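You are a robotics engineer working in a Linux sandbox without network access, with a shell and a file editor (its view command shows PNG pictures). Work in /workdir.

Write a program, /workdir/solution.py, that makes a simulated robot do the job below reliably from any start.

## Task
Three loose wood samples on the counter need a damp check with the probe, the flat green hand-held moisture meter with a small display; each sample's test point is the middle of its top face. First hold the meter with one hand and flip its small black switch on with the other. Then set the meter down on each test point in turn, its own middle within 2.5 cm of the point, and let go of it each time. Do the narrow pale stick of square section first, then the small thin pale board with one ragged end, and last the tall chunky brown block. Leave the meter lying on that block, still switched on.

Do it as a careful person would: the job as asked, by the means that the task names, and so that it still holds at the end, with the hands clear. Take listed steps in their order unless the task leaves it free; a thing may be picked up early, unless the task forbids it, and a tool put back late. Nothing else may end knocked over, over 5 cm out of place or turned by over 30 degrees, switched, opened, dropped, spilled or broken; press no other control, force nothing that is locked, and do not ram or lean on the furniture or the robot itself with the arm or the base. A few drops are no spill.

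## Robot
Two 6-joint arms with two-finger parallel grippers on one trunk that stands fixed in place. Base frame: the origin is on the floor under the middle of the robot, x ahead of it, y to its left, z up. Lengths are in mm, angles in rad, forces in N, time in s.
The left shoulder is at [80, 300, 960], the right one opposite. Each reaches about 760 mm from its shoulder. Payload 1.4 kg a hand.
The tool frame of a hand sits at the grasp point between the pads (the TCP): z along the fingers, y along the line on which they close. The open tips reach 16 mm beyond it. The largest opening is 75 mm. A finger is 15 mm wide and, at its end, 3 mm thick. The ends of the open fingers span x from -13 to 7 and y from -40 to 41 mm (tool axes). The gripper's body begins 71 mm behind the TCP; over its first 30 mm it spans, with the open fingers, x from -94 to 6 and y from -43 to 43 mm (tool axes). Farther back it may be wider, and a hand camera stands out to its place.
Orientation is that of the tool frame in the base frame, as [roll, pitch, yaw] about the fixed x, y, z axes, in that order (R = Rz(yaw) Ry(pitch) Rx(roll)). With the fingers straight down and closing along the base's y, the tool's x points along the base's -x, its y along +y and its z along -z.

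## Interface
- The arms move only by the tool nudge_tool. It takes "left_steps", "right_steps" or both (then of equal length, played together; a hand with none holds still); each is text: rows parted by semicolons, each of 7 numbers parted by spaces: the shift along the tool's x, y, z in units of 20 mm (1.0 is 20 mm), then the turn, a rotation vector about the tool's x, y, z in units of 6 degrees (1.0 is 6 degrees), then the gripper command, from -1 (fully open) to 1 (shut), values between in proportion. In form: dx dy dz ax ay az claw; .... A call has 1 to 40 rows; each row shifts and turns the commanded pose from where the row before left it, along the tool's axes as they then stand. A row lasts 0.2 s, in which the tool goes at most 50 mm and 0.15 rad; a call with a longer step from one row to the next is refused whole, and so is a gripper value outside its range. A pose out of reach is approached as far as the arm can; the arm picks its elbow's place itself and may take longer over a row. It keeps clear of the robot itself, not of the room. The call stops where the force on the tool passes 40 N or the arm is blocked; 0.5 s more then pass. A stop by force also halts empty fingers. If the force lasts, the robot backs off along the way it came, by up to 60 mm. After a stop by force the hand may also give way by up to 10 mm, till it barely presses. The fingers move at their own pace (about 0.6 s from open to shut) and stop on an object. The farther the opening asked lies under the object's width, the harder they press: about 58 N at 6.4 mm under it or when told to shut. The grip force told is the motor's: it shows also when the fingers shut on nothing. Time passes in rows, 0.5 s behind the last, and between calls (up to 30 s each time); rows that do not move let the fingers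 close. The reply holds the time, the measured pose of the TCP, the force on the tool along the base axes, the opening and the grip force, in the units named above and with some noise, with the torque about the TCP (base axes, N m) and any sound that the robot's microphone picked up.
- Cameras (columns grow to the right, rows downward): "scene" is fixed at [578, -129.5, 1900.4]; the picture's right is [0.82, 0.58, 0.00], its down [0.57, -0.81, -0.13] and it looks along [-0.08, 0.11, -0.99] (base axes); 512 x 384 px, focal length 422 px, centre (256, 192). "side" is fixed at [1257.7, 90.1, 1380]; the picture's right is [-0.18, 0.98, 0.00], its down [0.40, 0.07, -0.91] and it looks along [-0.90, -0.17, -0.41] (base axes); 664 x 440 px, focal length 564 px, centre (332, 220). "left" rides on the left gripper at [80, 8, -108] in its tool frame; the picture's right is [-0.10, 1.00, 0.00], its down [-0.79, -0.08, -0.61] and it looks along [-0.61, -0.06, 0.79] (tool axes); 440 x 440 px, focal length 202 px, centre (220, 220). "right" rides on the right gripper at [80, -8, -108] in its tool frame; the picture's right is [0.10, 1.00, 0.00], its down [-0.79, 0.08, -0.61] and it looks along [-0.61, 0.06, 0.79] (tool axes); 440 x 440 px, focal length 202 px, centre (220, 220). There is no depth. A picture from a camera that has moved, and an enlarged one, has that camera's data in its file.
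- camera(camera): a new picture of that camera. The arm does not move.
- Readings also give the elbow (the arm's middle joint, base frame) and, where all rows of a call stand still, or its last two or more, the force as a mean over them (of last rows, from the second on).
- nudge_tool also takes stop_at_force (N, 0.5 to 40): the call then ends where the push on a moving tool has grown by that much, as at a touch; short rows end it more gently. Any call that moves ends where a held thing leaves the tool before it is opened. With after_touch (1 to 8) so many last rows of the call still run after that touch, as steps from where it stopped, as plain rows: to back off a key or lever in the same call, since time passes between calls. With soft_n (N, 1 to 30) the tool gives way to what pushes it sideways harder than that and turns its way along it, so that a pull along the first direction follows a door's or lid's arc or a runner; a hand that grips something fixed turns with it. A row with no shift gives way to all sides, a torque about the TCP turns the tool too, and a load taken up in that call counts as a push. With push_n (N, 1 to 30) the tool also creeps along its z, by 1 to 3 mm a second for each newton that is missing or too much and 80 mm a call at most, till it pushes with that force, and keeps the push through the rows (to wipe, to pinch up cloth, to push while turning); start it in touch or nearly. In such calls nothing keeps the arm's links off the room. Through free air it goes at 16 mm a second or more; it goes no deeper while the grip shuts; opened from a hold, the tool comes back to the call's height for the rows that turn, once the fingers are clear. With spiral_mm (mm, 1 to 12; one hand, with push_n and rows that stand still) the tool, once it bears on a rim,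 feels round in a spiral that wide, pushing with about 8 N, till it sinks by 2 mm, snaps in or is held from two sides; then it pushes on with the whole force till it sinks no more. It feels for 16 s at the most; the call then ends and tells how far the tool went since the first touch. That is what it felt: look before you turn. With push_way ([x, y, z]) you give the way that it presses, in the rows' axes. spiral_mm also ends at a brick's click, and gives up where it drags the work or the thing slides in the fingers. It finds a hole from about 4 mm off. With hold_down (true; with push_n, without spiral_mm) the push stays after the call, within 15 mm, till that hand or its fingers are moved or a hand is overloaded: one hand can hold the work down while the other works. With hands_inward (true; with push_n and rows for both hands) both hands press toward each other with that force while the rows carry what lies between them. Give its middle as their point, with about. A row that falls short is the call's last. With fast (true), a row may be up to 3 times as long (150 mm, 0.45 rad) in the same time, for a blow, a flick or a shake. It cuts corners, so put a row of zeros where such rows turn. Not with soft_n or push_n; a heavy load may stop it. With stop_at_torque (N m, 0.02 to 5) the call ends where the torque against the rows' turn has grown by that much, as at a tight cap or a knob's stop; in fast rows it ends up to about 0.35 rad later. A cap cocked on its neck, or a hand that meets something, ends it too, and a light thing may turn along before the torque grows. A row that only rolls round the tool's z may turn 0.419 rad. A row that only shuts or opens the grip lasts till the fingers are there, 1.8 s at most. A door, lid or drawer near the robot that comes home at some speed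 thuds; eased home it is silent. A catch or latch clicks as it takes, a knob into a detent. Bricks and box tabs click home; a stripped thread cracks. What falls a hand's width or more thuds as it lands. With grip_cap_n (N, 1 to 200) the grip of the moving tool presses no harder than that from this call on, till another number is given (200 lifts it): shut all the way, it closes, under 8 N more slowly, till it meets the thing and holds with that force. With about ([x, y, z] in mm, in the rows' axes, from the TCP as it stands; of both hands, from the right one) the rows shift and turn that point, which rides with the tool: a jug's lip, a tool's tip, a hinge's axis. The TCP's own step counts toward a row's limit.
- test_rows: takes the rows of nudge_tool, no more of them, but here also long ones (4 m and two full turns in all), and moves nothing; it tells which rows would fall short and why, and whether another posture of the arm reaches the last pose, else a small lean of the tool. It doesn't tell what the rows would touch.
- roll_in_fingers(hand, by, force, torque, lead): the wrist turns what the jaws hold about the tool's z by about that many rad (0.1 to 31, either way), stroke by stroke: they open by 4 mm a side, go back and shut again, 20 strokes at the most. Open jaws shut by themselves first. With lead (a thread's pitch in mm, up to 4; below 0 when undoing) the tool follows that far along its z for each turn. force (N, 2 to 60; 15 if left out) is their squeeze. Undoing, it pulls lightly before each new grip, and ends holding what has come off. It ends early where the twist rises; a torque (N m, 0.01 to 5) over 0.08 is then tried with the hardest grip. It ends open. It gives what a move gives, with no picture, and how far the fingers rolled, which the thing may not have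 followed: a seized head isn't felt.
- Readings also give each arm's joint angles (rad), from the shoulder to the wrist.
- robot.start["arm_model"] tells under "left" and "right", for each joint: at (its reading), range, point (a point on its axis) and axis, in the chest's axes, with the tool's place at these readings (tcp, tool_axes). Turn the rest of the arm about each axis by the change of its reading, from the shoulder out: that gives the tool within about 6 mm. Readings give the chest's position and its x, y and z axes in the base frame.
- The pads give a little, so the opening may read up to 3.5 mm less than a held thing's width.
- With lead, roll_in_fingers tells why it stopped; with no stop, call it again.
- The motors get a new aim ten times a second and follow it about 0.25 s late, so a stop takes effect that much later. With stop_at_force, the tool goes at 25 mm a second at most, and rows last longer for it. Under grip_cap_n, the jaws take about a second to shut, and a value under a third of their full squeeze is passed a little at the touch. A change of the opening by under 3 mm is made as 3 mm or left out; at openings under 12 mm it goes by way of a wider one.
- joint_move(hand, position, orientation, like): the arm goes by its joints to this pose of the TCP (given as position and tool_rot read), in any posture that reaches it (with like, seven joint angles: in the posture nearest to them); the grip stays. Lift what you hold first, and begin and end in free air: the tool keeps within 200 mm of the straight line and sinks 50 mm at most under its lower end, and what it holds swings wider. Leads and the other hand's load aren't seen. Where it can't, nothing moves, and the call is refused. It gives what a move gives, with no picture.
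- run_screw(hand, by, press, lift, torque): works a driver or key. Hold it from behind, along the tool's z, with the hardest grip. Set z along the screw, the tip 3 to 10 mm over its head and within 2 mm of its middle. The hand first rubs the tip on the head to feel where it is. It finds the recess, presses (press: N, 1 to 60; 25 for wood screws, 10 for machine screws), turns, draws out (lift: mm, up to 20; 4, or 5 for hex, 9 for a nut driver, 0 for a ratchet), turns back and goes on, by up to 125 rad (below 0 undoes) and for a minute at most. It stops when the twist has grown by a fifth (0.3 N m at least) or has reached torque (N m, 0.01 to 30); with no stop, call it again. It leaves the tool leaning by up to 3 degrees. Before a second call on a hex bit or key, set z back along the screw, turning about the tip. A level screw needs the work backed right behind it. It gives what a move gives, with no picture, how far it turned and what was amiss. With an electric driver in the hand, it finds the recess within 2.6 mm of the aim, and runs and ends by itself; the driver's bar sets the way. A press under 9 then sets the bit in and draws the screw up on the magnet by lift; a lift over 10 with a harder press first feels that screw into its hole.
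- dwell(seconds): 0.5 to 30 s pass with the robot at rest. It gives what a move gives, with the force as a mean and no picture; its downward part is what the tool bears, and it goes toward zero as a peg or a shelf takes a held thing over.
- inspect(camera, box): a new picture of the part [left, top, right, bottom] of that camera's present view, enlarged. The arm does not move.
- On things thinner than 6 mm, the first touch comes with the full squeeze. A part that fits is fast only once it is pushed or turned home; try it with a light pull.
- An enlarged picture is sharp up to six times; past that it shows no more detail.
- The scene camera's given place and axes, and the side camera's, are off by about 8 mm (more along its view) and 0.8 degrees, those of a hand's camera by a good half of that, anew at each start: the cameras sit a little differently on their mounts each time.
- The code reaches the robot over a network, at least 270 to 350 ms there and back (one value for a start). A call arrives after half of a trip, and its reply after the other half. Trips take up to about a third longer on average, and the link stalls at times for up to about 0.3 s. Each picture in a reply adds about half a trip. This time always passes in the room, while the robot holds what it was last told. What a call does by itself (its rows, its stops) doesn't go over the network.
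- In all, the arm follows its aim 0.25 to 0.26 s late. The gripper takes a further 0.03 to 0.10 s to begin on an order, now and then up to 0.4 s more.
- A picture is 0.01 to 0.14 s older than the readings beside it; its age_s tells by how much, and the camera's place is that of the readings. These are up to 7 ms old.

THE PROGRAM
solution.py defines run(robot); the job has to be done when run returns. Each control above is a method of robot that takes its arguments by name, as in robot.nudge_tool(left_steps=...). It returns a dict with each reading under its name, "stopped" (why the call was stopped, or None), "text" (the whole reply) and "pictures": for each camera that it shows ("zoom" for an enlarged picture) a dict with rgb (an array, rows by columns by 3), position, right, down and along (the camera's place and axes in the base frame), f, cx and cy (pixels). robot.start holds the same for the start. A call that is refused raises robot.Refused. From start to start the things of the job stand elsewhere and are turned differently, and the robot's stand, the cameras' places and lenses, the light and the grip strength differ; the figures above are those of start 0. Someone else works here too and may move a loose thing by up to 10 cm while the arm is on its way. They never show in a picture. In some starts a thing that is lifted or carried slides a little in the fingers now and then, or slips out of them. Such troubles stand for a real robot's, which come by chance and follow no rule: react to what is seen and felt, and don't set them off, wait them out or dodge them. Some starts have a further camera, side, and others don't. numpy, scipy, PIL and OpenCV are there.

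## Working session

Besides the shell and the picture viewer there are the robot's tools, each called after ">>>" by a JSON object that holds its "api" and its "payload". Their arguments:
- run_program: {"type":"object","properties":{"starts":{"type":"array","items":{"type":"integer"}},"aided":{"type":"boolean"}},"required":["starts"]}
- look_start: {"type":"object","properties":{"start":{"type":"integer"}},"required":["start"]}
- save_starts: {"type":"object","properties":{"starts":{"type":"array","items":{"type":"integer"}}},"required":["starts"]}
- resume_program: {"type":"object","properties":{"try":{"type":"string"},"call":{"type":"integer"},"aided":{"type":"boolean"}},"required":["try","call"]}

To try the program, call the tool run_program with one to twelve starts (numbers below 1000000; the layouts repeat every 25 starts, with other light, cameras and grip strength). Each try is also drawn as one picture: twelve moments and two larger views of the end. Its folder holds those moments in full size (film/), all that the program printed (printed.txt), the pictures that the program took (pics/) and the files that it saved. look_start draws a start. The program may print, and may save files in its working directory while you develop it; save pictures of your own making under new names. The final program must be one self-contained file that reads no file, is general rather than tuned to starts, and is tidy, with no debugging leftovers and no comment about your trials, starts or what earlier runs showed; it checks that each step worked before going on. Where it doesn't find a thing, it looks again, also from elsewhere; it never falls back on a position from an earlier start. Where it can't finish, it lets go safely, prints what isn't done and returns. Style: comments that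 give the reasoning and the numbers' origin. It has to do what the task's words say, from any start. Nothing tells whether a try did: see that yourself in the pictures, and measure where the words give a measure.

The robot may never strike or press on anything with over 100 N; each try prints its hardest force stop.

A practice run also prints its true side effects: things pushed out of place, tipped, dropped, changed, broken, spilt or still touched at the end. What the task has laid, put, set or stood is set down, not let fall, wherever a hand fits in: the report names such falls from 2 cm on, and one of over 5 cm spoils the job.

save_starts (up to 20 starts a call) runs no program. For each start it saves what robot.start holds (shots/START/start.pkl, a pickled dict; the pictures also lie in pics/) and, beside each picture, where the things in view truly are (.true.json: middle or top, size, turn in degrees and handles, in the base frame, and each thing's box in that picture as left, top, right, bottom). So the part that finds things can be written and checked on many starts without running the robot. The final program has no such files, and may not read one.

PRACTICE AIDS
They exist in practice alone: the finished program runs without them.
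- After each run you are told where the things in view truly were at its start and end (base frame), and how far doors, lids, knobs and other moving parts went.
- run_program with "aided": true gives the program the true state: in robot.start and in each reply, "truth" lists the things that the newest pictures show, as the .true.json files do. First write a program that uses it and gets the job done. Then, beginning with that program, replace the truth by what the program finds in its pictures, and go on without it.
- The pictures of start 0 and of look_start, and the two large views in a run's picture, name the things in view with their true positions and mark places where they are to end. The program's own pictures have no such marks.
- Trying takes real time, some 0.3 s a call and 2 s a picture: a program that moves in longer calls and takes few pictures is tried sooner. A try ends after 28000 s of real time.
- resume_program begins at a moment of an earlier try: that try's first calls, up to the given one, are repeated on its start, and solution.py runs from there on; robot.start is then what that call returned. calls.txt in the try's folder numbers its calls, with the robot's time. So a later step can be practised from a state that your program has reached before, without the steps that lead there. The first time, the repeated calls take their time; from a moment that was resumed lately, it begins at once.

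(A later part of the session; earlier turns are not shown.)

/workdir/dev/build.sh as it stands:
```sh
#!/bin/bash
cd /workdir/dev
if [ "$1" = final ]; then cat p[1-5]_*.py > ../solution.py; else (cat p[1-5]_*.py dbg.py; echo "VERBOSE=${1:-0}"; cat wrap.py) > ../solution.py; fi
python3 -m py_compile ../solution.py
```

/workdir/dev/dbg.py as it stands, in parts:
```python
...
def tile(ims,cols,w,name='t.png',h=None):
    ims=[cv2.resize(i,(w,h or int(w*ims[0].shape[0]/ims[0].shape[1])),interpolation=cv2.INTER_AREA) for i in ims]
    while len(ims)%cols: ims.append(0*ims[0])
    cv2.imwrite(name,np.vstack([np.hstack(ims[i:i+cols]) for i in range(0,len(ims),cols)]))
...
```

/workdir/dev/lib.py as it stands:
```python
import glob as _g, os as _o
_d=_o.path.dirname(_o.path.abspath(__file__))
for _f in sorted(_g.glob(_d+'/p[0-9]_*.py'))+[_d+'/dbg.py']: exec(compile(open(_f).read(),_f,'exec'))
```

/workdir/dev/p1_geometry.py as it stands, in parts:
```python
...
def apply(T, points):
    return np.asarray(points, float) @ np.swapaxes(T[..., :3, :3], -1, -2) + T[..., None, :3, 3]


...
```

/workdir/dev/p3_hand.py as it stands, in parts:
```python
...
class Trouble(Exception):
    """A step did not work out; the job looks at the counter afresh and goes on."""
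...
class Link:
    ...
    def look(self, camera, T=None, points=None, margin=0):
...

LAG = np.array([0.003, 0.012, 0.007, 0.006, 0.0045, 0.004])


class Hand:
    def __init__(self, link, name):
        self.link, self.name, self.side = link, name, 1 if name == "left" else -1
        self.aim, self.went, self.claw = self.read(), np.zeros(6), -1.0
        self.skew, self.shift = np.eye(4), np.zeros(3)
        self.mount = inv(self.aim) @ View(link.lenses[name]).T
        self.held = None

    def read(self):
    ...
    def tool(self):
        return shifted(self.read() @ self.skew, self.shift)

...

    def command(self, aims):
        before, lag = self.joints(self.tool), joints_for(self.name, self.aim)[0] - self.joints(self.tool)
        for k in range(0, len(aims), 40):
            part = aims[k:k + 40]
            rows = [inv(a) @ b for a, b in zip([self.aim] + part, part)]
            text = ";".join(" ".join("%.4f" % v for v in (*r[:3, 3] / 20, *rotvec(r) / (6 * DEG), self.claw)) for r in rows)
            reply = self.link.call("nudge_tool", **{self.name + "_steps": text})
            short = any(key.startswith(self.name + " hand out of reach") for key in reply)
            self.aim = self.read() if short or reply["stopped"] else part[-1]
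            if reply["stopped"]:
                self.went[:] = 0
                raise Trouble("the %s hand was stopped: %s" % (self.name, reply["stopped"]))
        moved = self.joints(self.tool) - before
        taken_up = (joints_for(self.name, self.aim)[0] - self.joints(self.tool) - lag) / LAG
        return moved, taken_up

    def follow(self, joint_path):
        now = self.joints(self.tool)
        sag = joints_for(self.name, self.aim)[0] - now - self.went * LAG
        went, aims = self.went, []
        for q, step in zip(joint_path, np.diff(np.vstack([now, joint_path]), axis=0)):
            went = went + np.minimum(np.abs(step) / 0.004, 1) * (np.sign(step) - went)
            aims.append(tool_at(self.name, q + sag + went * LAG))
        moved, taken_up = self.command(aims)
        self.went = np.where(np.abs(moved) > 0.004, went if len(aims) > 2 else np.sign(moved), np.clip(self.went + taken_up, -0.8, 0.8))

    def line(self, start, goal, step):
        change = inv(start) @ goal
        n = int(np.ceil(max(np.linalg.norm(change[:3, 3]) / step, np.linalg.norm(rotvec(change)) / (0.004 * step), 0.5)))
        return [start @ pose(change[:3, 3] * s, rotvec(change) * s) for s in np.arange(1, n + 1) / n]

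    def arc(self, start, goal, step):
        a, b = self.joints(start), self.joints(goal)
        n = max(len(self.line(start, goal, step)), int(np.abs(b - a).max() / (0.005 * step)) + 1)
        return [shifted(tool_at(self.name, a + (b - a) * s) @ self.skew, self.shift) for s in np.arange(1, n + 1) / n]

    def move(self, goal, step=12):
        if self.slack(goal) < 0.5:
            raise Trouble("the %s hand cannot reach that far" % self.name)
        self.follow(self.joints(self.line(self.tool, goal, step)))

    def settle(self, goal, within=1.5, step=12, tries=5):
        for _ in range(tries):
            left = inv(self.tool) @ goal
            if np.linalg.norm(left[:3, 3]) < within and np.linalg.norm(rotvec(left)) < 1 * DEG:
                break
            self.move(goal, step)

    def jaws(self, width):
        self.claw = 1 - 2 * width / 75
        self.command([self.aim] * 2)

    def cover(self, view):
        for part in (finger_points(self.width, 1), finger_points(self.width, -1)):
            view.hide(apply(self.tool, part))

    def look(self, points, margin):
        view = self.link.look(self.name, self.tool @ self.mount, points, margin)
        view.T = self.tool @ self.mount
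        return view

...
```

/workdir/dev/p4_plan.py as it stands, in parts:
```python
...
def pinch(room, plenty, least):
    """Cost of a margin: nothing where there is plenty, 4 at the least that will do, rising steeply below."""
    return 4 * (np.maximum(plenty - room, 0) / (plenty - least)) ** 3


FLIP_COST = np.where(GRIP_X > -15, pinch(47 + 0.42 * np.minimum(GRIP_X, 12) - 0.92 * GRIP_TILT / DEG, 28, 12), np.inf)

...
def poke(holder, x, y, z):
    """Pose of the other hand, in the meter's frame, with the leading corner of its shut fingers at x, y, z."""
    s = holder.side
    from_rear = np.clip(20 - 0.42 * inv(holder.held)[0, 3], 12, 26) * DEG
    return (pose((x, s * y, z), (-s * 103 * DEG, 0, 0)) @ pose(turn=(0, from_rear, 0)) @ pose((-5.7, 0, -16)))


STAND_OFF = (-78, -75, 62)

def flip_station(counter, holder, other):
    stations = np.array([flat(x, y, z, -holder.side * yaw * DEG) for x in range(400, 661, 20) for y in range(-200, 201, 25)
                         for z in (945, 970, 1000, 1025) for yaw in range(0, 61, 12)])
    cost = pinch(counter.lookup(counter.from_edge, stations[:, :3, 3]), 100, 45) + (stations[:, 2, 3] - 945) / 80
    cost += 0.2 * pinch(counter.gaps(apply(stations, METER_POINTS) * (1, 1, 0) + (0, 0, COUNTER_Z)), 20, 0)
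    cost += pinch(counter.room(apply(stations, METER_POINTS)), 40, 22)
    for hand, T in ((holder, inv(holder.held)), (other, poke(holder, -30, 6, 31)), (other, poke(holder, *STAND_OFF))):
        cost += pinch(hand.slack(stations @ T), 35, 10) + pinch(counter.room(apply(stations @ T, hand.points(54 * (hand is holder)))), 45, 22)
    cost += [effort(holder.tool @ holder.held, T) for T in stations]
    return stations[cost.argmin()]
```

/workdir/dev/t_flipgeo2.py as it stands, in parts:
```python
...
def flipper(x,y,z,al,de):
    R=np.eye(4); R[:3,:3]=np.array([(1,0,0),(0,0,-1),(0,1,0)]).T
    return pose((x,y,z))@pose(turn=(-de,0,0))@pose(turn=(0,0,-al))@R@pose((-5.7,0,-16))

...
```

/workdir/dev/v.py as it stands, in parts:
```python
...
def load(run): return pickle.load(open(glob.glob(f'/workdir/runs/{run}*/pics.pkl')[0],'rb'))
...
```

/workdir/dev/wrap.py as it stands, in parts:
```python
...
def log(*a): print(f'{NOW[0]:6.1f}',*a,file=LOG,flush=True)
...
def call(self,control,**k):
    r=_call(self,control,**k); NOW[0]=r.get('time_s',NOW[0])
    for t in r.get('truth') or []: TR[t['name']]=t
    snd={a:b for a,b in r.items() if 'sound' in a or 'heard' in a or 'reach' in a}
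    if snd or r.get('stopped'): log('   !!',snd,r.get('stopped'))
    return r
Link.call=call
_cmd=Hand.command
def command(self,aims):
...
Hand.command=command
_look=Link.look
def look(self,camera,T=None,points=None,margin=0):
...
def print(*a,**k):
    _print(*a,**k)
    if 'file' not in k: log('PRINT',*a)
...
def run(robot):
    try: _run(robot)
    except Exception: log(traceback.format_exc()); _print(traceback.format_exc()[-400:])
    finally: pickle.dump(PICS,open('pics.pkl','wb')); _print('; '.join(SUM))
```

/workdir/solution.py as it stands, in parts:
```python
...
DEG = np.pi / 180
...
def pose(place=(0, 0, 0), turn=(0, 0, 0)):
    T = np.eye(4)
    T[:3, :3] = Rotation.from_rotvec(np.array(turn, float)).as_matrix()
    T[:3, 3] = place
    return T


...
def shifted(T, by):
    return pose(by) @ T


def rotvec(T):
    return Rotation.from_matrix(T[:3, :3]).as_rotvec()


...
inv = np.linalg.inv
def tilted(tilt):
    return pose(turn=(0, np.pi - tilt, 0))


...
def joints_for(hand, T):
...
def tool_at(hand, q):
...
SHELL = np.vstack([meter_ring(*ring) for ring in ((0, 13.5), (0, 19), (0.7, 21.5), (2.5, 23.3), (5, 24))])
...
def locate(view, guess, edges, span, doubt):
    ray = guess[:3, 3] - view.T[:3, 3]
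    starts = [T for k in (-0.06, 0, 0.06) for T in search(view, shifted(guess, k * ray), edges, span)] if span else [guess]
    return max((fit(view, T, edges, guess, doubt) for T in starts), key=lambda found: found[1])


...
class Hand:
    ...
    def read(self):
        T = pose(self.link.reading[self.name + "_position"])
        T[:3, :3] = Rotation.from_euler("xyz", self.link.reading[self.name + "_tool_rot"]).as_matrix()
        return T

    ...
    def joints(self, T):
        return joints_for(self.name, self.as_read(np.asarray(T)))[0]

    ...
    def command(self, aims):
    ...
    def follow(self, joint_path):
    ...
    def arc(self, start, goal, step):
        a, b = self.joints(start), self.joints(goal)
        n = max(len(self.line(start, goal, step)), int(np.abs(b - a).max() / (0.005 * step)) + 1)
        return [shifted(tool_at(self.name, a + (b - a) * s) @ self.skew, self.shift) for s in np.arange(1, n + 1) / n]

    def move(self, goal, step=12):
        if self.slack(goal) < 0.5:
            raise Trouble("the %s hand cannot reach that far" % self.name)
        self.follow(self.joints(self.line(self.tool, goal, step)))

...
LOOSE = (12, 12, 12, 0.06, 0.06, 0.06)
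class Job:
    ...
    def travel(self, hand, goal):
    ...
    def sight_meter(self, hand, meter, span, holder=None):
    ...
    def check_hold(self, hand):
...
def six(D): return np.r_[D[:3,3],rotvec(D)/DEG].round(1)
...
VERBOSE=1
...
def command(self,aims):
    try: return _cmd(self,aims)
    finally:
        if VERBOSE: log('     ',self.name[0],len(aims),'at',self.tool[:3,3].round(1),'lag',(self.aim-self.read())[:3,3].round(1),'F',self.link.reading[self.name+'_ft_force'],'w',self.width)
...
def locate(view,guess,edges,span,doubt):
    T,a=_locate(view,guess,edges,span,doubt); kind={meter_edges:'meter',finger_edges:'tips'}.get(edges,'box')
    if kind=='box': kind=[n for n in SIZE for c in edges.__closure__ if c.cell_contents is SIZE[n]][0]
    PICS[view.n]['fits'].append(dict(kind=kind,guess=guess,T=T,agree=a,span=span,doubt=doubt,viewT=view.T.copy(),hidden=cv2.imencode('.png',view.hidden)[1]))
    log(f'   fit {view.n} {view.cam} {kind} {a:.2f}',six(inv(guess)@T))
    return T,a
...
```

```bash
cd /workdir/dev; python3 - <<'EOF'
from lib import *
for r in ('003_start0','004_start0','005_start2'):
    for f in glob.glob(f'/workdir/runs/{r}/*.pkl'):
        L=pickle.load(open(f,'rb')); print(f,type(L),len(L))
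        x=L[5] if isinstance(L,list) else L
        print(list(x.keys()) if isinstance(x,dict) else [type(y) for y in x])
EOF
grep -n "moment" -r /workdir/runs/*/printed.txt | head -3
```

```text
/workdir/runs/003_start0/log.pkl <class 'list'> 8
['stopped', 'text', '5.12 times; it has an f, cx and cy of its own', 'truth', 'pictures']
/workdir/runs/004_start0/log.pkl <class 'list'> 24
['tag', 'cam', 'pic', 'truth', 'pose', 'q']
/workdir/runs/005_start2/log.pkl <class 'list'> 33
['tag', 'cam', 'pic', 'truth', 'tool', 'width', 'T']
/workdir/runs/003_start0/printed.txt:23:left_moment: [-0.01, -0.01, -0.02]
/workdir/runs/003_start0/printed.txt:32:right_moment: [0.02, -0.04, 0.02]
/workdir/runs/003_start0/printed.txt:41:chest axes: [[1.0, 0.0, 0.0], [0.0, 1.0, 0.0], [0.0, 0.0, 1.0]] dict_keys(['stopped', 'text', 'time_s', 'left_position', 'left_tool_rot', 'left_ft_force', 'left_moment', 'left_gripper_width', 'left_gripper_force', 'left_joint angles', 'left_elbow', 'left hand out of reach, approached as far as the arm can', 'right_position', 'right_tool_rot', 'right_ft_force', 'right_moment', 'right_gripper_width', 'right_gripper_force', 'right_joint angles', 'right_elbow', 'right hand out of reach, approached as far as the arm can', "left joints allow a turn about the tool's z of", "right joints allow a turn about the tool's z of", 'chest position', 'chest axes', 'truth', 'pictures']) dict_keys([])
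```

```bash
cd /workdir/dev; cat > e_k.py <<'EOF'
def jac(hand,q):
    T=tool_at(hand,q); J=np.zeros((6,6))
    for i in range(6):
        d=np.zeros(6); d[i]=1e-5; U=tool_at(hand,q+d)
        J[:3,i]=(U-T)[:3,3]/1e-5/1000; J[3:,i]=rotvec(U@inv(T))/1e-5
    return J
def run(robot):
    import pickle
    j=Job(robot); rng=np.random.default_rng(0); D=[]
    for h in j.hands:
        h.move(shifted(h.tool,(0,0,150)),20)
        h.follow(h.joints(h.arc(h.tool,pose((400,h.side*250,1090))@tilted(50*DEG),20)))
        q0=joints_for(h.name,h.aim)[0]
        for i in range(70):
            q=q0+rng.normal(0,0.012,6)+(0.1*np.sin(i/7+np.arange(6)))
            h.command([tool_at(h.name,q)]*3)
            r=j.link.reading; qq=joints_for(h.name,h.read())[0]
            D.append((q-qq,jac(h.name,qq).T@np.r_[r[h.name+'_ft_force'],r[h.name+'_moment']],qq))
    pickle.dump(D,open('k.pkl','wb'))
    for s in (slice(0,70),slice(70,140)):
        dq=np.array([d[0] for d in D[s]]); t=np.array([d[1] for d in D[s]])
        print([ (np.polyfit(dq[:,i],t[:,i],1).round(2).tolist(), round(np.corrcoef(dq[:,i],t[:,i])[0,1],2)) for i in range(6)], dq.std(0).round(4),dq.mean(0).round(4))
EOF
cat p[1-5]_*.py e_k.py > ../solution.py
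```

```text
(no output)
```

>>> {"api": "run_program", "payload": {"starts": [6,2], "aided": true}}

```text
start 6: the program crashed; ended at 0 s after 0 calls; force stops 0; side effects: none; picture: runs/008_start6/film.png
truly, at the start (base frame, mm): moisture meter middle [484.0, 156.0, 912.0], turned -90.0 degrees; meter switch middle [439.0, 156.0, 929.0], turned to -0.0 degrees (shut 0.0, open 50.0); pale offcut middle [482.0, 377.0, 919.0], turned 9.0 degrees; rough trim block middle [440.0, 32.0, 909.0], turned -2.0 degrees; oak block middle [536.0, -72.0, 940.0], turned -4.0 degrees; left bar drawer middle [623.0, 331.0, 760.0], slid to 0.0 (shut 0.0, open 360.0); middle bar drawer middle [623.0, -174.0, 760.0], slid to 0.0 (shut 0.0, open 360.0); pen switch middle [680.0, 223.0, 924.0], turned to -0.0 degrees (shut 0.0, open 50.0); voltage pen middle [681.0, 168.0, 910.0], turned -90.0 degrees; staple gun middle [707.0, -123.0, 912.0], turned -90.0 degrees
truly, at the end (base frame, mm): moisture meter middle [484.0, 156.0, 912.0], turned -90.0 degrees; meter switch middle [439.0, 156.0, 929.0], turned to -0.0 degrees (shut 0.0, open 50.0); pale offcut middle [482.0, 377.0, 919.0], turned 9.0 degrees; rough trim block middle [440.0, 32.0, 909.0], turned -2.0 degrees; oak block middle [536.0, -72.0, 940.0], turned -4.0 degrees; left bar drawer middle [623.0, 331.0, 760.0], slid to 0.0 (shut 0.0, open 360.0); middle bar drawer middle [623.0, -174.0, 760.0], slid to 0.0 (shut 0.0, open 360.0); pen switch middle [680.0, 223.0, 924.0], turned to -0.0 degrees (shut 0.0, open 50.0); voltage pen middle [681.0, 168.0, 910.0], turned -90.0 degrees; staple gun middle [707.0, -123.0, 912.0], turned -90.0 degrees
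truly, parts that move: meter switch turns from 0 (shut) to 50 (open) degrees: -0 at the start, -0 to -0 on the way, -0 at the end; left bar drawer slides from 0 (shut) to 360 (open) mm: 0 at the start, 0 to 0 on the way, 0 at the end; middle bar drawer slides from 0 (shut) to 360 (open) mm: 0 at the start, 0 to 0 on the way, 0 at the end; pen switch turns from 0 (shut) to 50 (open) degrees: -0 at the start, -0 to -0 on the way, -0 at the end
Traceback (most recent call last):
  File "solution.py", line 982, in run
    h.move(shifted(h.tool,(0,0,150)),20)
    ~~~~~~^^^^^^^^^^^^^^^^^^^^^^^^^^^^^^
  File "solution.py", line 458, in move
    raise Trouble("the %s hand cannot reach that far" % self.name)
<run_path>.Trouble: the left hand cannot reach that far

start 2: the program crashed; ended at 0 s after 0 calls; force stops 0; side effects: none; picture: runs/008_start2/film.png
truly, at the start (base frame, mm): moisture meter middle [562.0, 95.0, 912.0], turned -90.0 degrees; meter switch middle [517.0, 95.0, 929.0], turned to -0.0 degrees (shut 0.0, open 50.0); pale offcut middle [540.0, 285.0, 919.0], turned 152.0 degrees; rough trim block middle [499.0, -55.0, 909.0], turned -38.0 degrees; oak block middle [538.0, -193.0, 940.0], turned -17.0 degrees; middle bar drawer middle [623.0, -274.0, 760.0], slid to 0.0 (shut 0.0, open 360.0); left bar drawer middle [623.0, 230.0, 760.0], slid to 0.0 (shut 0.0, open 360.0); staple gun middle [707.0, -223.0, 912.0], turned -90.0 degrees; pen switch middle [680.0, 123.0, 924.0], turned to -0.0 degrees (shut 0.0, open 50.0); voltage pen middle [681.0, 68.0, 910.0], turned -90.0 degrees
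truly, at the end (base frame, mm): moisture meter middle [562.0, 95.0, 912.0], turned -90.0 degrees; meter switch middle [517.0, 95.0, 929.0], turned to -0.0 degrees (shut 0.0, open 50.0); pale offcut middle [540.0, 285.0, 919.0], turned 152.0 degrees; rough trim block middle [499.0, -55.0, 909.0], turned -38.0 degrees; oak block middle [538.0, -193.0, 940.0], turned -17.0 degrees; middle bar drawer middle [623.0, -274.0, 760.0], slid to 0.0 (shut 0.0, open 360.0); left bar drawer middle [623.0, 230.0, 760.0], slid to 0.0 (shut 0.0, open 360.0); staple gun middle [707.0, -223.0, 912.0], turned -90.0 degrees; pen switch middle [680.0, 123.0, 924.0], turned to -0.0 degrees (shut 0.0, open 50.0); voltage pen middle [681.0, 68.0, 910.0], turned -90.0 degrees
truly, parts that move: meter switch turns from 0 (shut) to 50 (open) degrees: -0 at the start, -0 to -0 on the way, -0 at the end; middle bar drawer slides from 0 (shut) to 360 (open) mm: 0 at the start, 0 to 0 on the way, 0 at the end; left bar drawer slides from 0 (shut) to 360 (open) mm: 0 at the start, 0 to 0 on the way, 0 at the end; pen switch turns from 0 (shut) to 50 (open) degrees: -0 at the start, -0 to -0 on the way, -0 at the end
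Traceback (most recent call last):
  File "solution.py", line 982, in run
    h.move(shifted(h.tool,(0,0,150)),20)
    ~~~~~~^^^^^^^^^^^^^^^^^^^^^^^^^^^^^^
  File "solution.py", line 458, in move
    raise Trouble("the %s hand cannot reach that far" % self.name)
<run_path>.Trouble: the left hand cannot reach that far
```

```bash
cd /workdir/dev; sed -i 's/(0,0,150)/(0,0,100)/' e_k.py; cat p[1-5]_*.py e_k.py > ../solution.py
```

```text
(no output)
```

>>> {"api": "run_program", "payload": {"starts": [6], "aided": true}}

```text
start 6: the program crashed; ended at 5 s after 3 calls; force stops 0; side effects: none; picture: runs/009_start6/film.png
truly, at the start (base frame, mm): moisture meter middle [484.0, 156.0, 912.0], turned -90.0 degrees; meter switch middle [439.0, 156.0, 929.0], turned to -0.0 degrees (shut 0.0, open 50.0); pale offcut middle [482.0, 377.0, 919.0], turned 9.0 degrees; rough trim block middle [440.0, 32.0, 909.0], turned -2.0 degrees; oak block middle [536.0, -72.0, 940.0], turned -4.0 degrees; left bar drawer middle [623.0, 331.0, 760.0], slid to 0.0 (shut 0.0, open 360.0); middle bar drawer middle [623.0, -174.0, 760.0], slid to 0.0 (shut 0.0, open 360.0); pen switch middle [680.0, 223.0, 924.0], turned to -0.0 degrees (shut 0.0, open 50.0); voltage pen middle [681.0, 168.0, 910.0], turned -90.0 degrees; staple gun middle [707.0, -123.0, 912.0], turned -90.0 degrees
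truly, at the end (base frame, mm): moisture meter middle [484.0, 156.0, 912.0], turned -90.0 degrees; meter switch middle [439.0, 156.0, 929.0], turned to -0.0 degrees (shut 0.0, open 50.0); pale offcut middle [482.0, 377.0, 919.0], turned 9.0 degrees; rough trim block middle [440.0, 32.0, 909.0], turned -2.0 degrees; oak block middle [536.0, -72.0, 940.0], turned -4.0 degrees; pen switch middle [680.0, 223.0, 924.0], turned to -0.0 degrees (shut 0.0, open 50.0); voltage pen middle [681.0, 168.0, 910.0], turned -90.0 degrees; middle bar drawer middle [623.0, -174.0, 760.0], slid to 0.0 (shut 0.0, open 360.0); battery flap middle [745.0, 150.0, 935.0], turned to -0.0 degrees (shut 0.0, open 110.0); nine volt battery middle [690.0, 43.0, 908.0], turned -90.0 degrees; left bar drawer middle [623.0, 331.0, 760.0], slid to 0.0 (shut 0.0, open 360.0); smoke detector middle [780.0, 150.0, 916.0], turned -90.0 degrees; staple gun middle [707.0, -123.0, 912.0], turned -90.0 degrees
truly, parts that move: meter switch turns from 0 (shut) to 50 (open) degrees: -0 at the start, -0 to -0 on the way, -0 at the end; left bar drawer slides from 0 (shut) to 360 (open) mm: 0 at the start, 0 to 0 on the way, 0 at the end; middle bar drawer slides from 0 (shut) to 360 (open) mm: 0 at the start, 0 to 0 on the way, 0 at the end; pen switch turns from 0 (shut) to 50 (open) degrees: -0 at the start, -0 to -0 on the way, -0 at the end; battery flap turns from 0 (shut) to 110 (open) degrees: -0 at the start, -0 to -0 on the way, -0 at the end
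Traceback (most recent call last):
  File "solution.py", line 987, in run
    h.command([tool_at(h.name,q)]*3)
    ~~~~~~~~~^^^^^^^^^^^^^^^^^^^^^^^
  File "solution.py", line 426, in command
    reply = self.link.call("nudge_tool", **{self.name + "_steps": text})
  File "solution.py", line 365, in call
    reply = getattr(self.robot, control)(**arguments)
Refused: row 1 steps farther than a row can; nothing moved
```

```bash
cd /workdir/dev; python3 - <<'EOF'
s=open('p3_hand.py').read()
a=s.index("    def command(self, aims):"); b=s.index("    def follow(self")
s=s[:a]+'''    def rows(self, aims):
        steps = [inv(a) @ b for a, b in zip([self.aim] + aims, aims)]
        return ";".join(" ".join("%.4f" % v for v in (*T[:3, 3] / 20, *rotvec(T) / (6 * DEG), self.claw)) for T in steps)

    def command(self, aims):
        drive({self: aims})

'''+s[b:]
s=s.replace('''        moved, taken_up = self.command(aims)
        self.went = np.where(''','''        lag = joints_for(self.name, self.aim)[0] - now
        self.command(aims)
        moved = self.joints(self.tool) - now
        taken_up = (joints_for(self.name, self.aim)[0] - self.joints(self.tool) - lag) / LAG
        self.went = np.where(''')
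s=s.replace('''class Hand:''','''def between(start, goal, n):
    change = inv(start) @ goal
    return [start @ pose(change[:3, 3] * s, rotvec(change) * s) for s in np.arange(1, n + 1) / n]


def rows_needed(start, goal, step):
    change = inv(start) @ goal
    return int(max(np.linalg.norm(change[:3, 3]), 250 * np.linalg.norm(rotvec(change))) / step) + 1


def drive(aims):
    """Play lists of aims, one list a hand and all of one length, in rows and calls as short as the robot asks for."""
    rows = {hand: [] for hand in aims}
    for goals in zip(*aims.values()):
        starts = [(rows[hand] or [hand.aim])[-1] for hand in aims]
        n = max(rows_needed(a, b, 35) for a, b in zip(starts, goals))
        for hand, a, b in zip(aims, starts, goals):
            rows[hand] += between(a, b, n)
    first = next(iter(aims))
    for k in range(0, len(rows[first]), 40):
        reply = first.link.call("nudge_tool", **{hand.name + "_steps": hand.rows(rows[hand][k:k + 40]) for hand in aims})
        for hand in aims:
            short = any(key.startswith(hand.name + " hand out of reach") for key in reply)
            hand.aim = hand.read() if short or reply["stopped"] else rows[hand][k:k + 40][-1]
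        if reply["stopped"]:
            raise Trouble("the arm was stopped: " + reply["stopped"])


class Hand:''')
a=s.index("    def line(self"); b=s.index("    def arc(self")
s=s[:a]+s[b:]
s=s.replace("max(len(self.line(start, goal, step)),","max(rows_needed(start, goal, step),")
s=s.replace("self.joints(self.line(self.tool, goal, step))","self.joints(between(self.tool, goal, rows_needed(self.tool, goal, step)))")
open('p3_hand.py','w').write(s)
w=open('wrap.py').read()
a=w.index("_cmd=Hand.command"); b=w.index("_look=Link.look")
w=w[:a]+'''_drive=drive
MOVES=[]
def drive(aims):
    try: return _drive(aims)
    finally:
        for h in aims:
            r=h.link.reading; MOVES.append(dict(t=NOW[0],hand=h.name,aim=h.aim,read=h.read(),F=r[h.name+'_ft_force'],M=r[h.name+'_moment'],n=len(aims[h]),went=h.went))
            if VERBOSE: log('     ',h.name[0],len(aims[h]),'at',h.tool[:3,3].round(1),'lag',(h.aim-h.read())[:3,3].round(1),'F',r[h.name+'_ft_force'],'w',h.width)
'''+w[b:]
w=w.replace("pickle.dump(PICS,open('pics.pkl','wb'));","pickle.dump(PICS,open('pics.pkl','wb')); pickle.dump(MOVES,open('moves.pkl','wb'));")
open('wrap.py','w').write(w)
EOF
grep -n "self.line\|\.line(" p*.py; cat p[1-5]_*.py e_k.py > ../solution.py
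```

```text
(no output)
```

>>> {"api": "run_program", "payload": {"starts": [6], "aided": true}}

```text
start 6: the program ran to its end; ended at 210 s after 144 calls; force stops 0; side effects: none; picture: runs/010_start6/film.png
truly, at the start (base frame, mm): moisture meter middle [484.0, 156.0, 912.0], turned -90.0 degrees; meter switch middle [439.0, 156.0, 929.0], turned to -0.0 degrees (shut 0.0, open 50.0); pale offcut middle [482.0, 377.0, 919.0], turned 9.0 degrees; rough trim block middle [440.0, 32.0, 909.0], turned -2.0 degrees; oak block middle [536.0, -72.0, 940.0], turned -4.0 degrees; left bar drawer middle [623.0, 331.0, 760.0], slid to 0.0 (shut 0.0, open 360.0); middle bar drawer middle [623.0, -174.0, 760.0], slid to 0.0 (shut 0.0, open 360.0); pen switch middle [680.0, 223.0, 924.0], turned to -0.0 degrees (shut 0.0, open 50.0); voltage pen middle [681.0, 168.0, 910.0], turned -90.0 degrees; staple gun middle [707.0, -123.0, 912.0], turned -90.0 degrees
truly, at the end (base frame, mm): moisture meter middle [484.0, 156.0, 912.0], turned -90.0 degrees; meter switch middle [439.0, 156.0, 929.0], turned to -0.0 degrees (shut 0.0, open 50.0); pale offcut middle [482.0, 377.0, 919.0], turned 9.0 degrees; rough trim block middle [440.0, 32.0, 909.0], turned -2.0 degrees; oak block middle [536.0, -72.0, 940.0], turned -4.0 degrees; pen switch middle [680.0, 223.0, 924.0], turned to -0.0 degrees (shut 0.0, open 50.0); voltage pen middle [681.0, 168.0, 910.0], turned -90.0 degrees; staple gun middle [707.0, -123.0, 912.0], turned -90.0 degrees; battery flap middle [745.0, 150.0, 935.0], turned to -0.0 degrees (shut 0.0, open 110.0); nine volt battery middle [690.0, 43.0, 908.0], turned -90.0 degrees
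truly, parts that move: meter switch turns from 0 (shut) to 50 (open) degrees: -0 at the start, -0 to -0 on the way, -0 at the end; left bar drawer slides from 0 (shut) to 360 (open) mm: 0 at the start, 0 to 0 on the way, 0 at the end; middle bar drawer slides from 0 (shut) to 360 (open) mm: 0 at the start, 0 to 0 on the way, 0 at the end; pen switch turns from 0 (shut) to 50 (open) degrees: -0 at the start, -0 to -0 on the way, -0 at the end; battery flap turns from 0 (shut) to 110 (open) degrees: -0 at the start, -0 to -0 on the way, -0 at the end; staple lever turns from 0 (shut) to 18 (open) degrees: -0 at the start, -0 to -0 on the way, -0 at the end
[([-36.61, 0.03], np.float64(-0.42)), ([-21.81, 0.15], np.float64(-0.23)), ([-85.78, 0.11], np.float64(-0.74)), ([-33.93, 0.03], np.float64(-0.46)), ([-7.99, 0.01], np.float64(-0.21)), ([-5.58, 0.01], np.float64(-0.44))] [0.0036 0.0057 0.0081 0.0076 0.0039 0.0042] [ 0.0005 -0.0035 -0.0014 -0.0014  0.0006  0.0022]
[([-47.88, -0.01], np.float64(-0.63)), ([-28.75, 0.2], np.float64(-0.37)), ([-77.84, -0.09], np.float64(-0.75)), ([-11.46, 0.15], np.float64(-0.15)), ([7.03, 0.01], np.float64(0.26)), ([-8.84, 0.01], np.float64(-0.56))] [0.0037 0.0057 0.0074 0.0058 0.0045 0.0039] [ 0.     -0.0017 -0.005   0.0025 -0.0001  0.0022]
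```

```bash
cd /workdir/dev; python3 - <<'EOF'
from lib import *
D=pickle.load(open('/workdir/runs/010_start6/k.pkl','rb'))
import matplotlib; matplotlib.use('Agg')
import matplotlib.pyplot as plt
f,ax=plt.subplots(4,6,figsize=(16,9))
for k,s in enumerate((slice(0,70),slice(70,140))):
    dq=np.array([d[0] for d in D[s]]); t=np.array([d[1] for d in D[s]]); q=np.array([d[2] for d in D[s]])
    print(np.linalg.lstsq(np.c_[dq,np.ones(70)],t,rcond=None)[0][:6].T.round(0))
    for i in range(6):
        ax[2*k,i].plot(dq[:,i],t[:,i],'.')
        ax[2*k+1,i].plot(np.diff(q[:,i]+dq[:,i]),dq[1:,i],'.')
plt.tight_layout(); plt.savefig('t.png',dpi=80)
EOF
```

```text
Traceback (most recent call last):
  File "<stdin>", line 3, in <module>
ModuleNotFoundError: No module named 'matplotlib'
```

```bash
cd /workdir/dev; cat >> dbg.py <<'EOF'
def scatter(x,y,text='',n=260):
    im=np.full((n,n,3),255,np.uint8); x=np.asarray(x,float); y=np.asarray(y,float); sx=abs(x).max()*1.1+1e-9; sy=abs(y).max()*1.1+1e-9
    cv2.line(im,(0,n//2),(n,n//2),(200,200,200)); cv2.line(im,(n//2,0),(n//2,n),(200,200,200)); cv2.rectangle(im,(0,0),(n-1,n-1),(0,0,0))
    for a,b in zip(x,y): cv2.circle(im,(int(n/2*(1+a/sx)),int(n/2*(1-b/sy))),2,(200,0,0),-1)
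    cv2.putText(im,f'{text} x{sx:.3g} y{sy:.3g}',(4,14),0,.45,(0,0,200),1); return im
EOF
python3 - <<'EOF'
from lib import *
D=pickle.load(open('/workdir/runs/010_start6/k.pkl','rb'))
ims=[]
for k,s in enumerate((slice(0,70),slice(70,140))):
    dq=np.array([d[0] for d in D[s]]); t=np.array([d[1] for d in D[s]]); q=np.array([d[2] for d in D[s]])
    print(np.linalg.lstsq(np.c_[dq,np.ones(70)],t,rcond=None)[0][:6].T.round(0))
    ims+=[scatter(dq[:,i],t[:,i],f'tau/dq{i}') for i in range(6)]+[scatter(np.diff(q[:,i]+dq[:,i]),dq[1:,i],f'dq/step{i}') for i in range(6)]
tile(ims,6,260)
EOF
```

```text
[[-42.  -5.  -2.   3. -26.   5.]
 [-10. -31. -53. -22. -14.  10.]
 [-26.   3. -85. -46. -35.  33.]
 [-15.  21. -44. -30. -21.  22.]
 [-20.  -1.   1.   2. -13.  -2.]
 [ -6.   0.   0.  -1.  -5.  -4.]]
[[-42.  -7.  14.   9.  -7.   5.]
 [ 20. -29. -45.   0.  29.   5.]
 [ 27.  -1. -79.  -9.  41.  12.]
 [ 11.  17. -43. -12.  19.   9.]
 [-18.  -3.   4.   4.  -4.   1.]
 [ -3.  -1.   3.   3.   0.  -6.]]
```

View /workdir/dev/t.png

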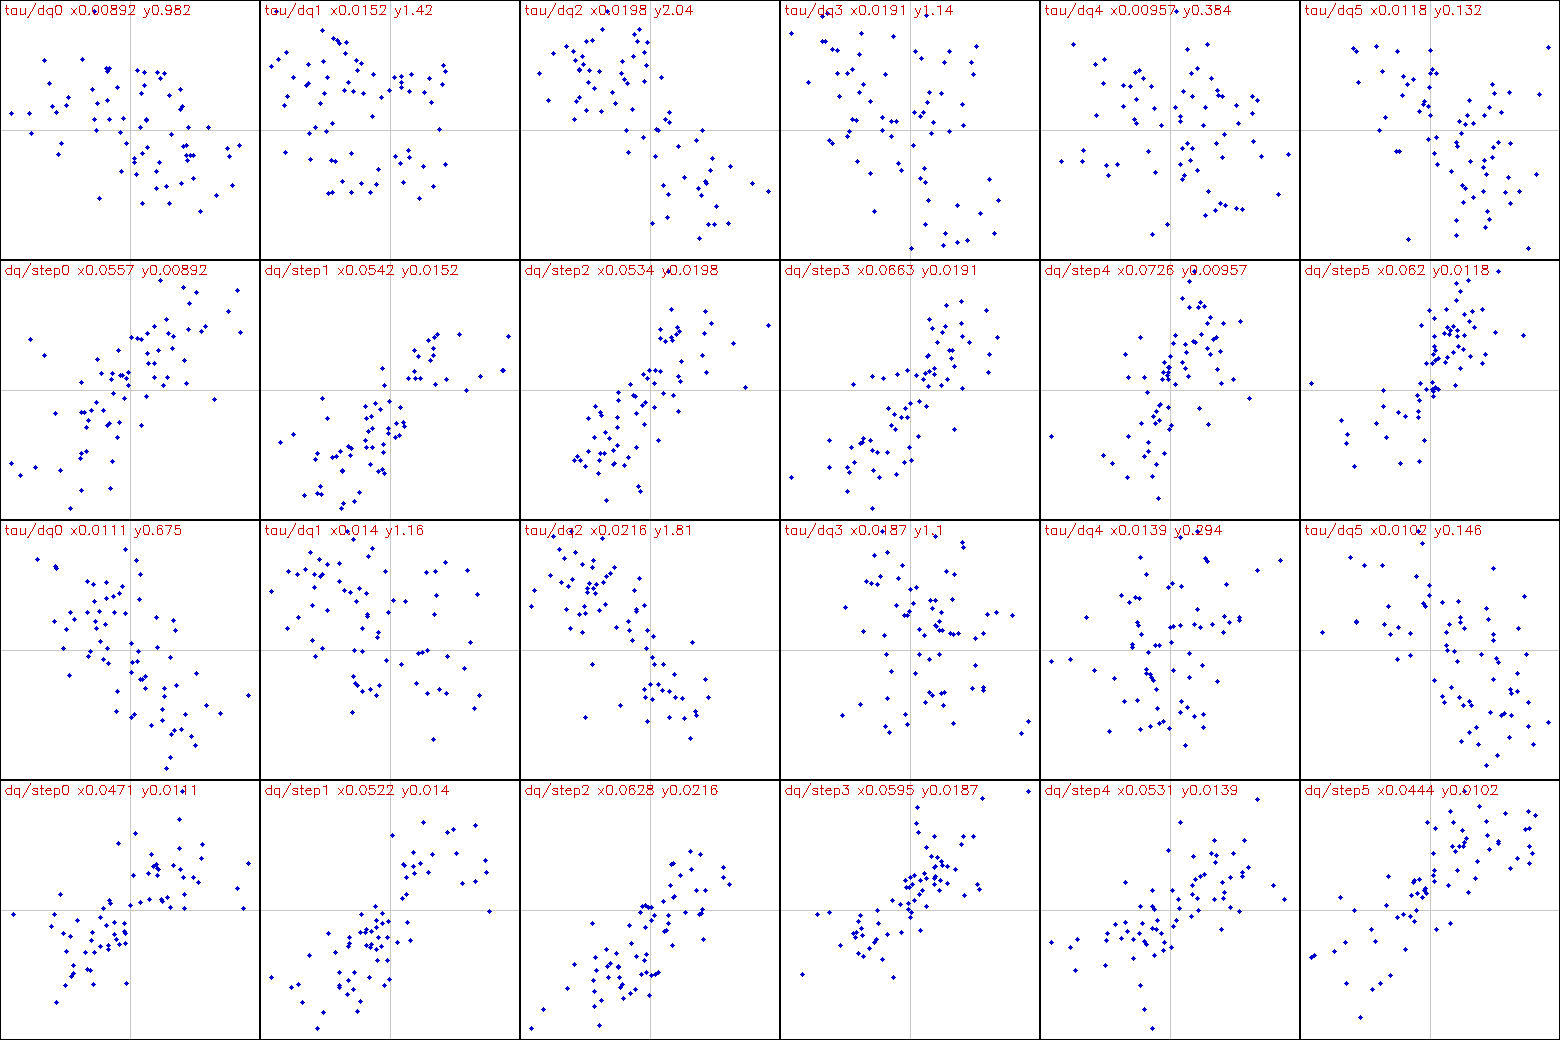

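```bash
cd /workdir/dev; python3 - <<'EOF'
from lib import *
exec(open('e_k.py').read().split('def run')[0])
D=pickle.load(open('/workdir/runs/010_start6/k.pkl','rb'))
for lam in (0,0.01,0.03,0.05,0.1,0.2):
  for h,s in (('left',slice(0,70)),('right',slice(70,140))):
    A=[];b=[]
    for dq,t,q in D[s]:
        J=jac(h,q); w=np.linalg.solve(J.T,t); P=np.linalg.solve(J@J.T+lam**2*np.eye(6),J); W=np.diag([1,1,1,20,20,20])
        A.append(np.c_[W@P*dq,W@P]); b.append(W@w)
    A=np.vstack(A); b=np.concatenate(b); K=np.linalg.lstsq(A,b,rcond=None)[0]; print(lam,h,K[:6].round(0),(A@K-b).reshape(-1,6).std(0),b.reshape(-1,6).std(0))
EOF
```

```text
0 left [-1. -0. -0. -2. -2. -4.] [1.5  0.94 2.05 0.52 0.67 0.55] [1.54 0.95 2.05 0.68 0.84 0.54]
0 right [-3. -2. -0. -4. -3. -6.] [1.24 0.92 1.64 0.5  0.7  0.63] [1.28 0.98 1.64 0.66 1.05 0.75]
0.01 left [-1. -0. -0. -2. -2. -4.] [1.5  0.94 2.05 0.52 0.67 0.55] [1.54 0.95 2.05 0.68 0.84 0.54]
0.01 right [-3. -2. -0. -4. -3. -6.] [1.24 0.92 1.64 0.5  0.7  0.63] [1.28 0.98 1.64 0.66 1.05 0.75]
0.03 left [-1. -0. -0. -2. -2. -4.] [1.5  0.94 2.05 0.52 0.67 0.55] [1.54 0.95 2.05 0.68 0.84 0.54]
0.03 right [-3. -2. -0. -4. -3. -6.] [1.24 0.92 1.64 0.5  0.7  0.63] [1.28 0.98 1.64 0.66 1.05 0.75]
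0.05 left [-2. -0. -0. -2. -2. -4.] [1.5  0.94 2.05 0.52 0.67 0.55] [1.54 0.95 2.05 0.68 0.84 0.54]
0.05 right [-4. -2. -0. -5. -3. -6.] [1.24 0.92 1.64 0.5  0.7  0.63] [1.28 0.98 1.64 0.66 1.05 0.75]
0.1 left [-3. -1. -1. -3. -2. -5.] [1.49 0.93 2.04 0.5  0.7  0.55] [1.54 0.95 2.05 0.68 0.84 0.54]
0.1 right [-6. -2. -1. -6. -4. -7.] [1.24 0.91 1.63 0.49 0.72 0.62] [1.28 0.98 1.64 0.66 1.05 0.75]
0.2 left [ -4.   0. -12.  -5.  -3.  -6.] [1.46 0.94 1.94 0.48 0.87 0.54] [1.54 0.95 2.05 0.68 0.84 0.54]
0.2 right [-11.  -2. -10.  -9.  -5.  -8.] [1.21 0.9  1.56 0.5  0.85 0.6 ] [1.28 0.98 1.64 0.66 1.05 0.75]
```

```bash
cd /workdir/dev; cat t_flipgeo2.py | head -50
```

```text
from lib import *
from scipy.spatial import cKDTree, ConvexHull
def parts(hand,w):
    s=1 if hand=='left' else -1
    P=[]
    prof=[(16,-6,3.5),(0,-20,5.5),(-20,-33,8),(-45,-62,14),(-71,-94,22)]
    for k in (1,-1):
        for a,b in zip(prof,prof[1:]):
            P.append(np.array([(x,k*(w/2+y),z) for z,x0,t in (a,b) for x in (x0,6) for y in (0,t)]))
    box=lambda x0,x1,y0,y1,z0,z1: np.array([(x,y,z) for x in(x0,x1) for y in(y0,y1) for z in(z0,z1)],float)
    P+= [box(-94,6,-45,45,-101,-71),box(-76,-12,-32,32,-170,-101),box(-90,0,-45,45,-240,-170),box(-14,80,s*8-5,s*8+5,-125,-112),box(73,99,s*8-12,s*8+12,-129,-103)]
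    return P
rng=np.random.default_rng(0)
def cloud(P):
    out=[]
    for p in P:
        h=ConvexHull(p)
        for t in h.simplices:
            a=p[t]; n=int(np.linalg.norm(np.cross(a[1]-a[0],a[2]-a[0]))/2/12)+3
            out.append(rng.dirichlet([.7]*3,n)@a)
    return np.vstack(out)
H=cloud(parts('left',54)); F=cloud(parts('right',0))
def flipper(x,y,z,al,de):
    R=np.eye(4); R[:3,:3]=np.array([(1,0,0),(0,0,-1),(0,1,0)]).T
    return pose((x,y,z))@pose(turn=(-de,0,0))@pose(turn=(0,0,-al))@R@pose((-5.7,0,-16))

for xg in (20,5,-10,-25):
  row=[]
  for t in range(10,51,5):
    G=pose((xg,0,3+16*np.cos(t*DEG)+5.7*np.sin(t*DEG)))@tilted(t*DEG); tree=cKDTree(apply(G,H))
    d,al=max((min(tree.query(apply(flipper(x,6,31.5,al*DEG,13*DEG),F))[0].min() for x in (-57,-34)),al) for al in range(10,46,5))
    row.append(f'{t}:{d:2.0f}@{al}')
  print(xg,' | '.join(row))
```

```bash
cd /workdir/dev; sed -i 's/^for xg in.*/if __name__=="__main__": pass\nfor xg in ():/' t_flipgeo2.py; cat > t_flipgeo3.py <<'EOF'
from t_flipgeo2 import *
for dep in (0,8,13):
 print('depth',dep)
 for xg in (20,5,-10):
  row=[]
  for t in range(10,46,5):
    G=pose((xg,0,3+16*np.cos(t*DEG)+5.7*np.sin(t*DEG)))@tilted(t*DEG); tree=cKDTree(apply(G,H))
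    d,al=max((min(tree.query(apply(flipper(x,5,31.5,al*DEG,12*DEG)@pose((0,0,dep)),F))[0].min() for x in (-57,-40)),al) for al in range(0,46,4))
    row.append(f'{t}:{d:2.0f}@{al}')
  print(xg,' | '.join(row))
EOF
python3 t_flipgeo3.py
```

```text
depth 0
20 10:55@16 | 15:51@12 | 20:43@8 | 25:34@4 | 30:30@4 | 35:25@4 | 40:19@4 | 45:16@8
5 10:43@20 | 15:41@20 | 20:38@20 | 25:32@16 | 30:25@16 | 35:21@16 | 40:17@16 | 45:13@20
-10 10:31@24 | 15:29@28 | 20:26@24 | 25:23@24 | 30:19@24 | 35:15@24 | 40:11@24 | 45: 8@28
depth 8
20 10:53@8 | 15:48@8 | 20:40@8 | 25:31@8 | 30:23@4 | 35:19@4 | 40:16@4 | 45:12@8
5 10:38@12 | 15:37@12 | 20:34@16 | 25:29@16 | 30:21@16 | 35:17@12 | 40:12@16 | 45: 9@16
-10 10:25@12 | 15:24@16 | 20:22@20 | 25:20@20 | 30:16@20 | 35:12@20 | 40: 8@24 | 45: 4@24
depth 13
20 10:50@8 | 15:46@8 | 20:38@8 | 25:30@8 | 30:20@8 | 35:15@8 | 40:13@0 | 45:10@4
5 10:37@8 | 15:34@12 | 20:32@16 | 25:26@16 | 30:18@16 | 35:13@16 | 40:10@12 | 45: 8@16
-10 10:23@8 | 15:21@12 | 20:19@16 | 25:17@20 | 30:12@20 | 35: 8@16 | 40: 4@20 | 45: 1@8
```

```bash
cd /workdir/dev; python3 - <<'EOF'
s=open('p4_plan.py').read()
s=s.replace("from_rear = np.clip(20 - 0.42 * inv(holder.held)[0, 3], 12, 26) * DEG","from_rear = np.clip(16 - 0.35 * inv(holder.held)[0, 3], 9, 20) * DEG")
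s=s.replace("pose((-5.7, 0, -16)))","pose((-5.6, 0, -5)))").replace("(-s * 103 * DEG, 0, 0)","(-s * 102 * DEG, 0, 0)")
s=s.replace("STAND_OFF = (-78, -75, 62)","STAND_OFF = (-80, -85, 62)").replace("poke(holder, -30, 6, 31)","poke(holder, -35, 5, 31)")
s=s.replace("pinch(47 + 0.42","pinch(43 + 0.42")
open('p4_plan.py','w').write(s)
s=open('p3_hand.py').read()
s=s.replace('''    def jaws(self, width):''','''    def wound(self, force, point):
        """How far the joints' aims must run ahead for the hand to press with `force` at `point`."""
        q, local = self.joints(self.tool), apply(inv(self.tool), [point])
        moved = [apply(tool_at(self.name, q + step) - tool_at(self.name, q), local)[0] for step in 0.001 * np.eye(6)]
        return np.array(moved) @ force / STIFFNESS

    def jaws(self, width):''')
s=s.replace('''LAG = np.array''','''STIFFNESS = np.array([80, 80, 80, 20, 12, 12])
LAG = np.array''')
open('p3_hand.py','w').write(s)
EOF
cat > e_flip.py <<'EOF'
def flip(self, holder, other):
    self.travel(holder, flip_station(self.counter, holder, other) @ inv(holder.held))
    self.check_hold(holder)
    meter = holder.tool @ holder.held
    other.jaws(0)
    self.travel(other, meter @ poke(holder, *STAND_OFF))
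    meter = self.sight_meter(other, meter, 35, holder)
    for place in ((-65, -38, 42), (-60, 5, 36), (-56, 5, 32.5)):
        other.settle(meter @ poke(holder, *place), 1.5, 6)
        meter = self.sight_meter(other, meter, 6, holder)
    other.move(meter @ poke(holder, -50, 5, 32), 3)
    point=apply(meter,[(-50,0,33)])[0]
    base={h:joints_for(h.name,h.aim)[0] for h in (holder,other)}
    unit={holder:holder.wound(-meter[:3,0],point),other:other.wound(meter[:3,0],point)}
    h0,o0=holder.tool,other.tool; log('unit',unit[holder]*1000,unit[other]*1000)
    for force in (0,2,4,6,8,11,14,18,22,26):
        drive({h:[tool_at(h.name,base[h]+unit[h]*(force-k)) for k in (1,0.5,0)] for h in base})
        m=holder.tool@holder.held
        view=other.look(apply(m,SHELL),15); other.cover(view); holder.cover(view)
        seen,a=locate(view,m,meter_edges,8,LOOSE)
        self.link.look(other.name, other.tool @ other.mount, apply(m, [(-60, 0, 24), (-25, 0, 34)]), 12)
        pt=apply(inv(seen)@other.tool,[(5.6,0,5)])[0]; pr=apply(inv(m)@other.tool,[(5.6,0,5)])[0]
        log('FORCE',force,'sw',TR['meter switch']['now'],'pt seen',pt.round(1),'read',pr.round(1),'holder',six(inv(h0@holder.held)@m),'other',(meter[:3,:3].T@(other.tool-o0)[:3,3]).round(1),'dq',((holder.joints(holder.tool)-holder.joints(h0))*1000).round(0),((other.joints(other.tool)-other.joints(o0))*1000).round(0))
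        if TR['meter switch']['now']>45: break
    drive({h:[tool_at(h.name,base[h]+unit[h]*force*k) for k in (.8,.6,.4,.2,0)] for h in base})
    meter=holder.tool@holder.held
    other.move(meter @ poke(holder, -58, 0, 36), 6)
    other.move(meter @ poke(holder, -65, -38, 42), 6)
    self.sight_meter(other, holder.tool @ holder.held, 10, holder)
    self.check_hold(holder)
    raise RuntimeError('end of experiment')
Job.flip=flip
EOF
./build.sh 1; cat e_flip.py >> ../solution.py
```

```text
(no output)
```

>>> {"api": "run_program", "payload": {"starts": [6], "aided": true}}

```text
start 6: the program ran to its end; ended at 86 s after 66 calls; force stops 0; side effects: moisture meter is still touched; picture: runs/011_start6/film.png
truly, at the start (base frame, mm): moisture meter middle [484.0, 156.0, 912.0], turned -90.0 degrees; meter switch middle [439.0, 156.0, 929.0], turned to -0.0 degrees (shut 0.0, open 50.0); pale offcut middle [482.0, 377.0, 919.0], turned 9.0 degrees; rough trim block middle [440.0, 32.0, 909.0], turned -2.0 degrees; oak block middle [536.0, -72.0, 940.0], turned -4.0 degrees; left bar drawer middle [623.0, 331.0, 760.0], slid to 0.0 (shut 0.0, open 360.0); middle bar drawer middle [623.0, -174.0, 760.0], slid to 0.0 (shut 0.0, open 360.0); pen switch middle [680.0, 223.0, 924.0], turned to -0.0 degrees (shut 0.0, open 50.0); voltage pen middle [681.0, 168.0, 910.0], turned -90.0 degrees; staple gun middle [707.0, -123.0, 912.0], turned -90.0 degrees
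truly, at the end (base frame, mm): moisture meter middle [477.0, 197.0, 956.0], turned -103.0 degrees; meter switch middle [439.0, 206.0, 973.0], turned to 50.0 degrees (shut 0.0, open 50.0); pale offcut middle [482.0, 377.0, 919.0], turned 9.0 degrees; rough trim block middle [440.0, 32.0, 909.0], turned -2.0 degrees; oak block middle [536.0, -72.0, 940.0], turned -4.0 degrees; pen switch middle [680.0, 223.0, 924.0], turned to -0.0 degrees (shut 0.0, open 50.0); voltage pen middle [681.0, 168.0, 910.0], turned -90.0 degrees; nine volt battery middle [690.0, 43.0, 908.0], turned -90.0 degrees; battery flap middle [745.0, 150.0, 935.0], turned to -0.0 degrees (shut 0.0, open 110.0); left bar drawer middle [623.0, 331.0, 760.0], slid to 0.0 (shut 0.0, open 360.0); smoke detector middle [780.0, 150.0, 916.0], turned -90.0 degrees; staple gun middle [707.0, -123.0, 912.0], turned -90.0 degrees; battery pack middle [835.0, 365.0, 928.0], turned -90.0 degrees; staple lever middle [771.0, -128.0, 912.0], turned to -0.0 degrees (shut 0.0, open 18.0); middle bar drawer middle [623.0, -174.0, 760.0], slid to 0.0 (shut 0.0, open 360.0)
truly, parts that move: meter switch turns from 0 (shut) to 50 (open) degrees: -0 at the start, -0 to 50 on the way, 50 at the end; left bar drawer slides from 0 (shut) to 360 (open) mm: 0 at the start, 0 to 0 on the way, 0 at the end; middle bar drawer slides from 0 (shut) to 360 (open) mm: 0 at the start, 0 to 0 on the way, 0 at the end; pen switch turns from 0 (shut) to 50 (open) degrees: -0 at the start, -0 to -0 on the way, -0 at the end; battery flap turns from 0 (shut) to 110 (open) degrees: -0 at the start, -0 to -0 on the way, -0 at the end; staple lever turns from 0 (shut) to 18 (open) degrees: -0 at the start, -0 to -0 on the way, -0 at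 the end; pack release button turns from 0 (shut) to 18 (open) degrees: -0 at the start, -0 to -0 on the way, -0 at the end
rk()
    ~~~~~~~~~~~~~~~^^
  File "solution.py", line 988, in work
    self.transfer()
    ~~~~~~~~~~~~~^^
  File "solution.py", line 964, in transfer
    self.flip(hand, next(h for h in self.hands if h is not hand))
    ~~~~~~~~~^^^^^^^^^^^^^^^^^^^^^^^^^^^^^^^^^^^^^^^^^^^^^^^^^^^^
  File "solution.py", line 1122, in flip
    raise RuntimeError('end of experiment')
RuntimeError: end of experiment
```

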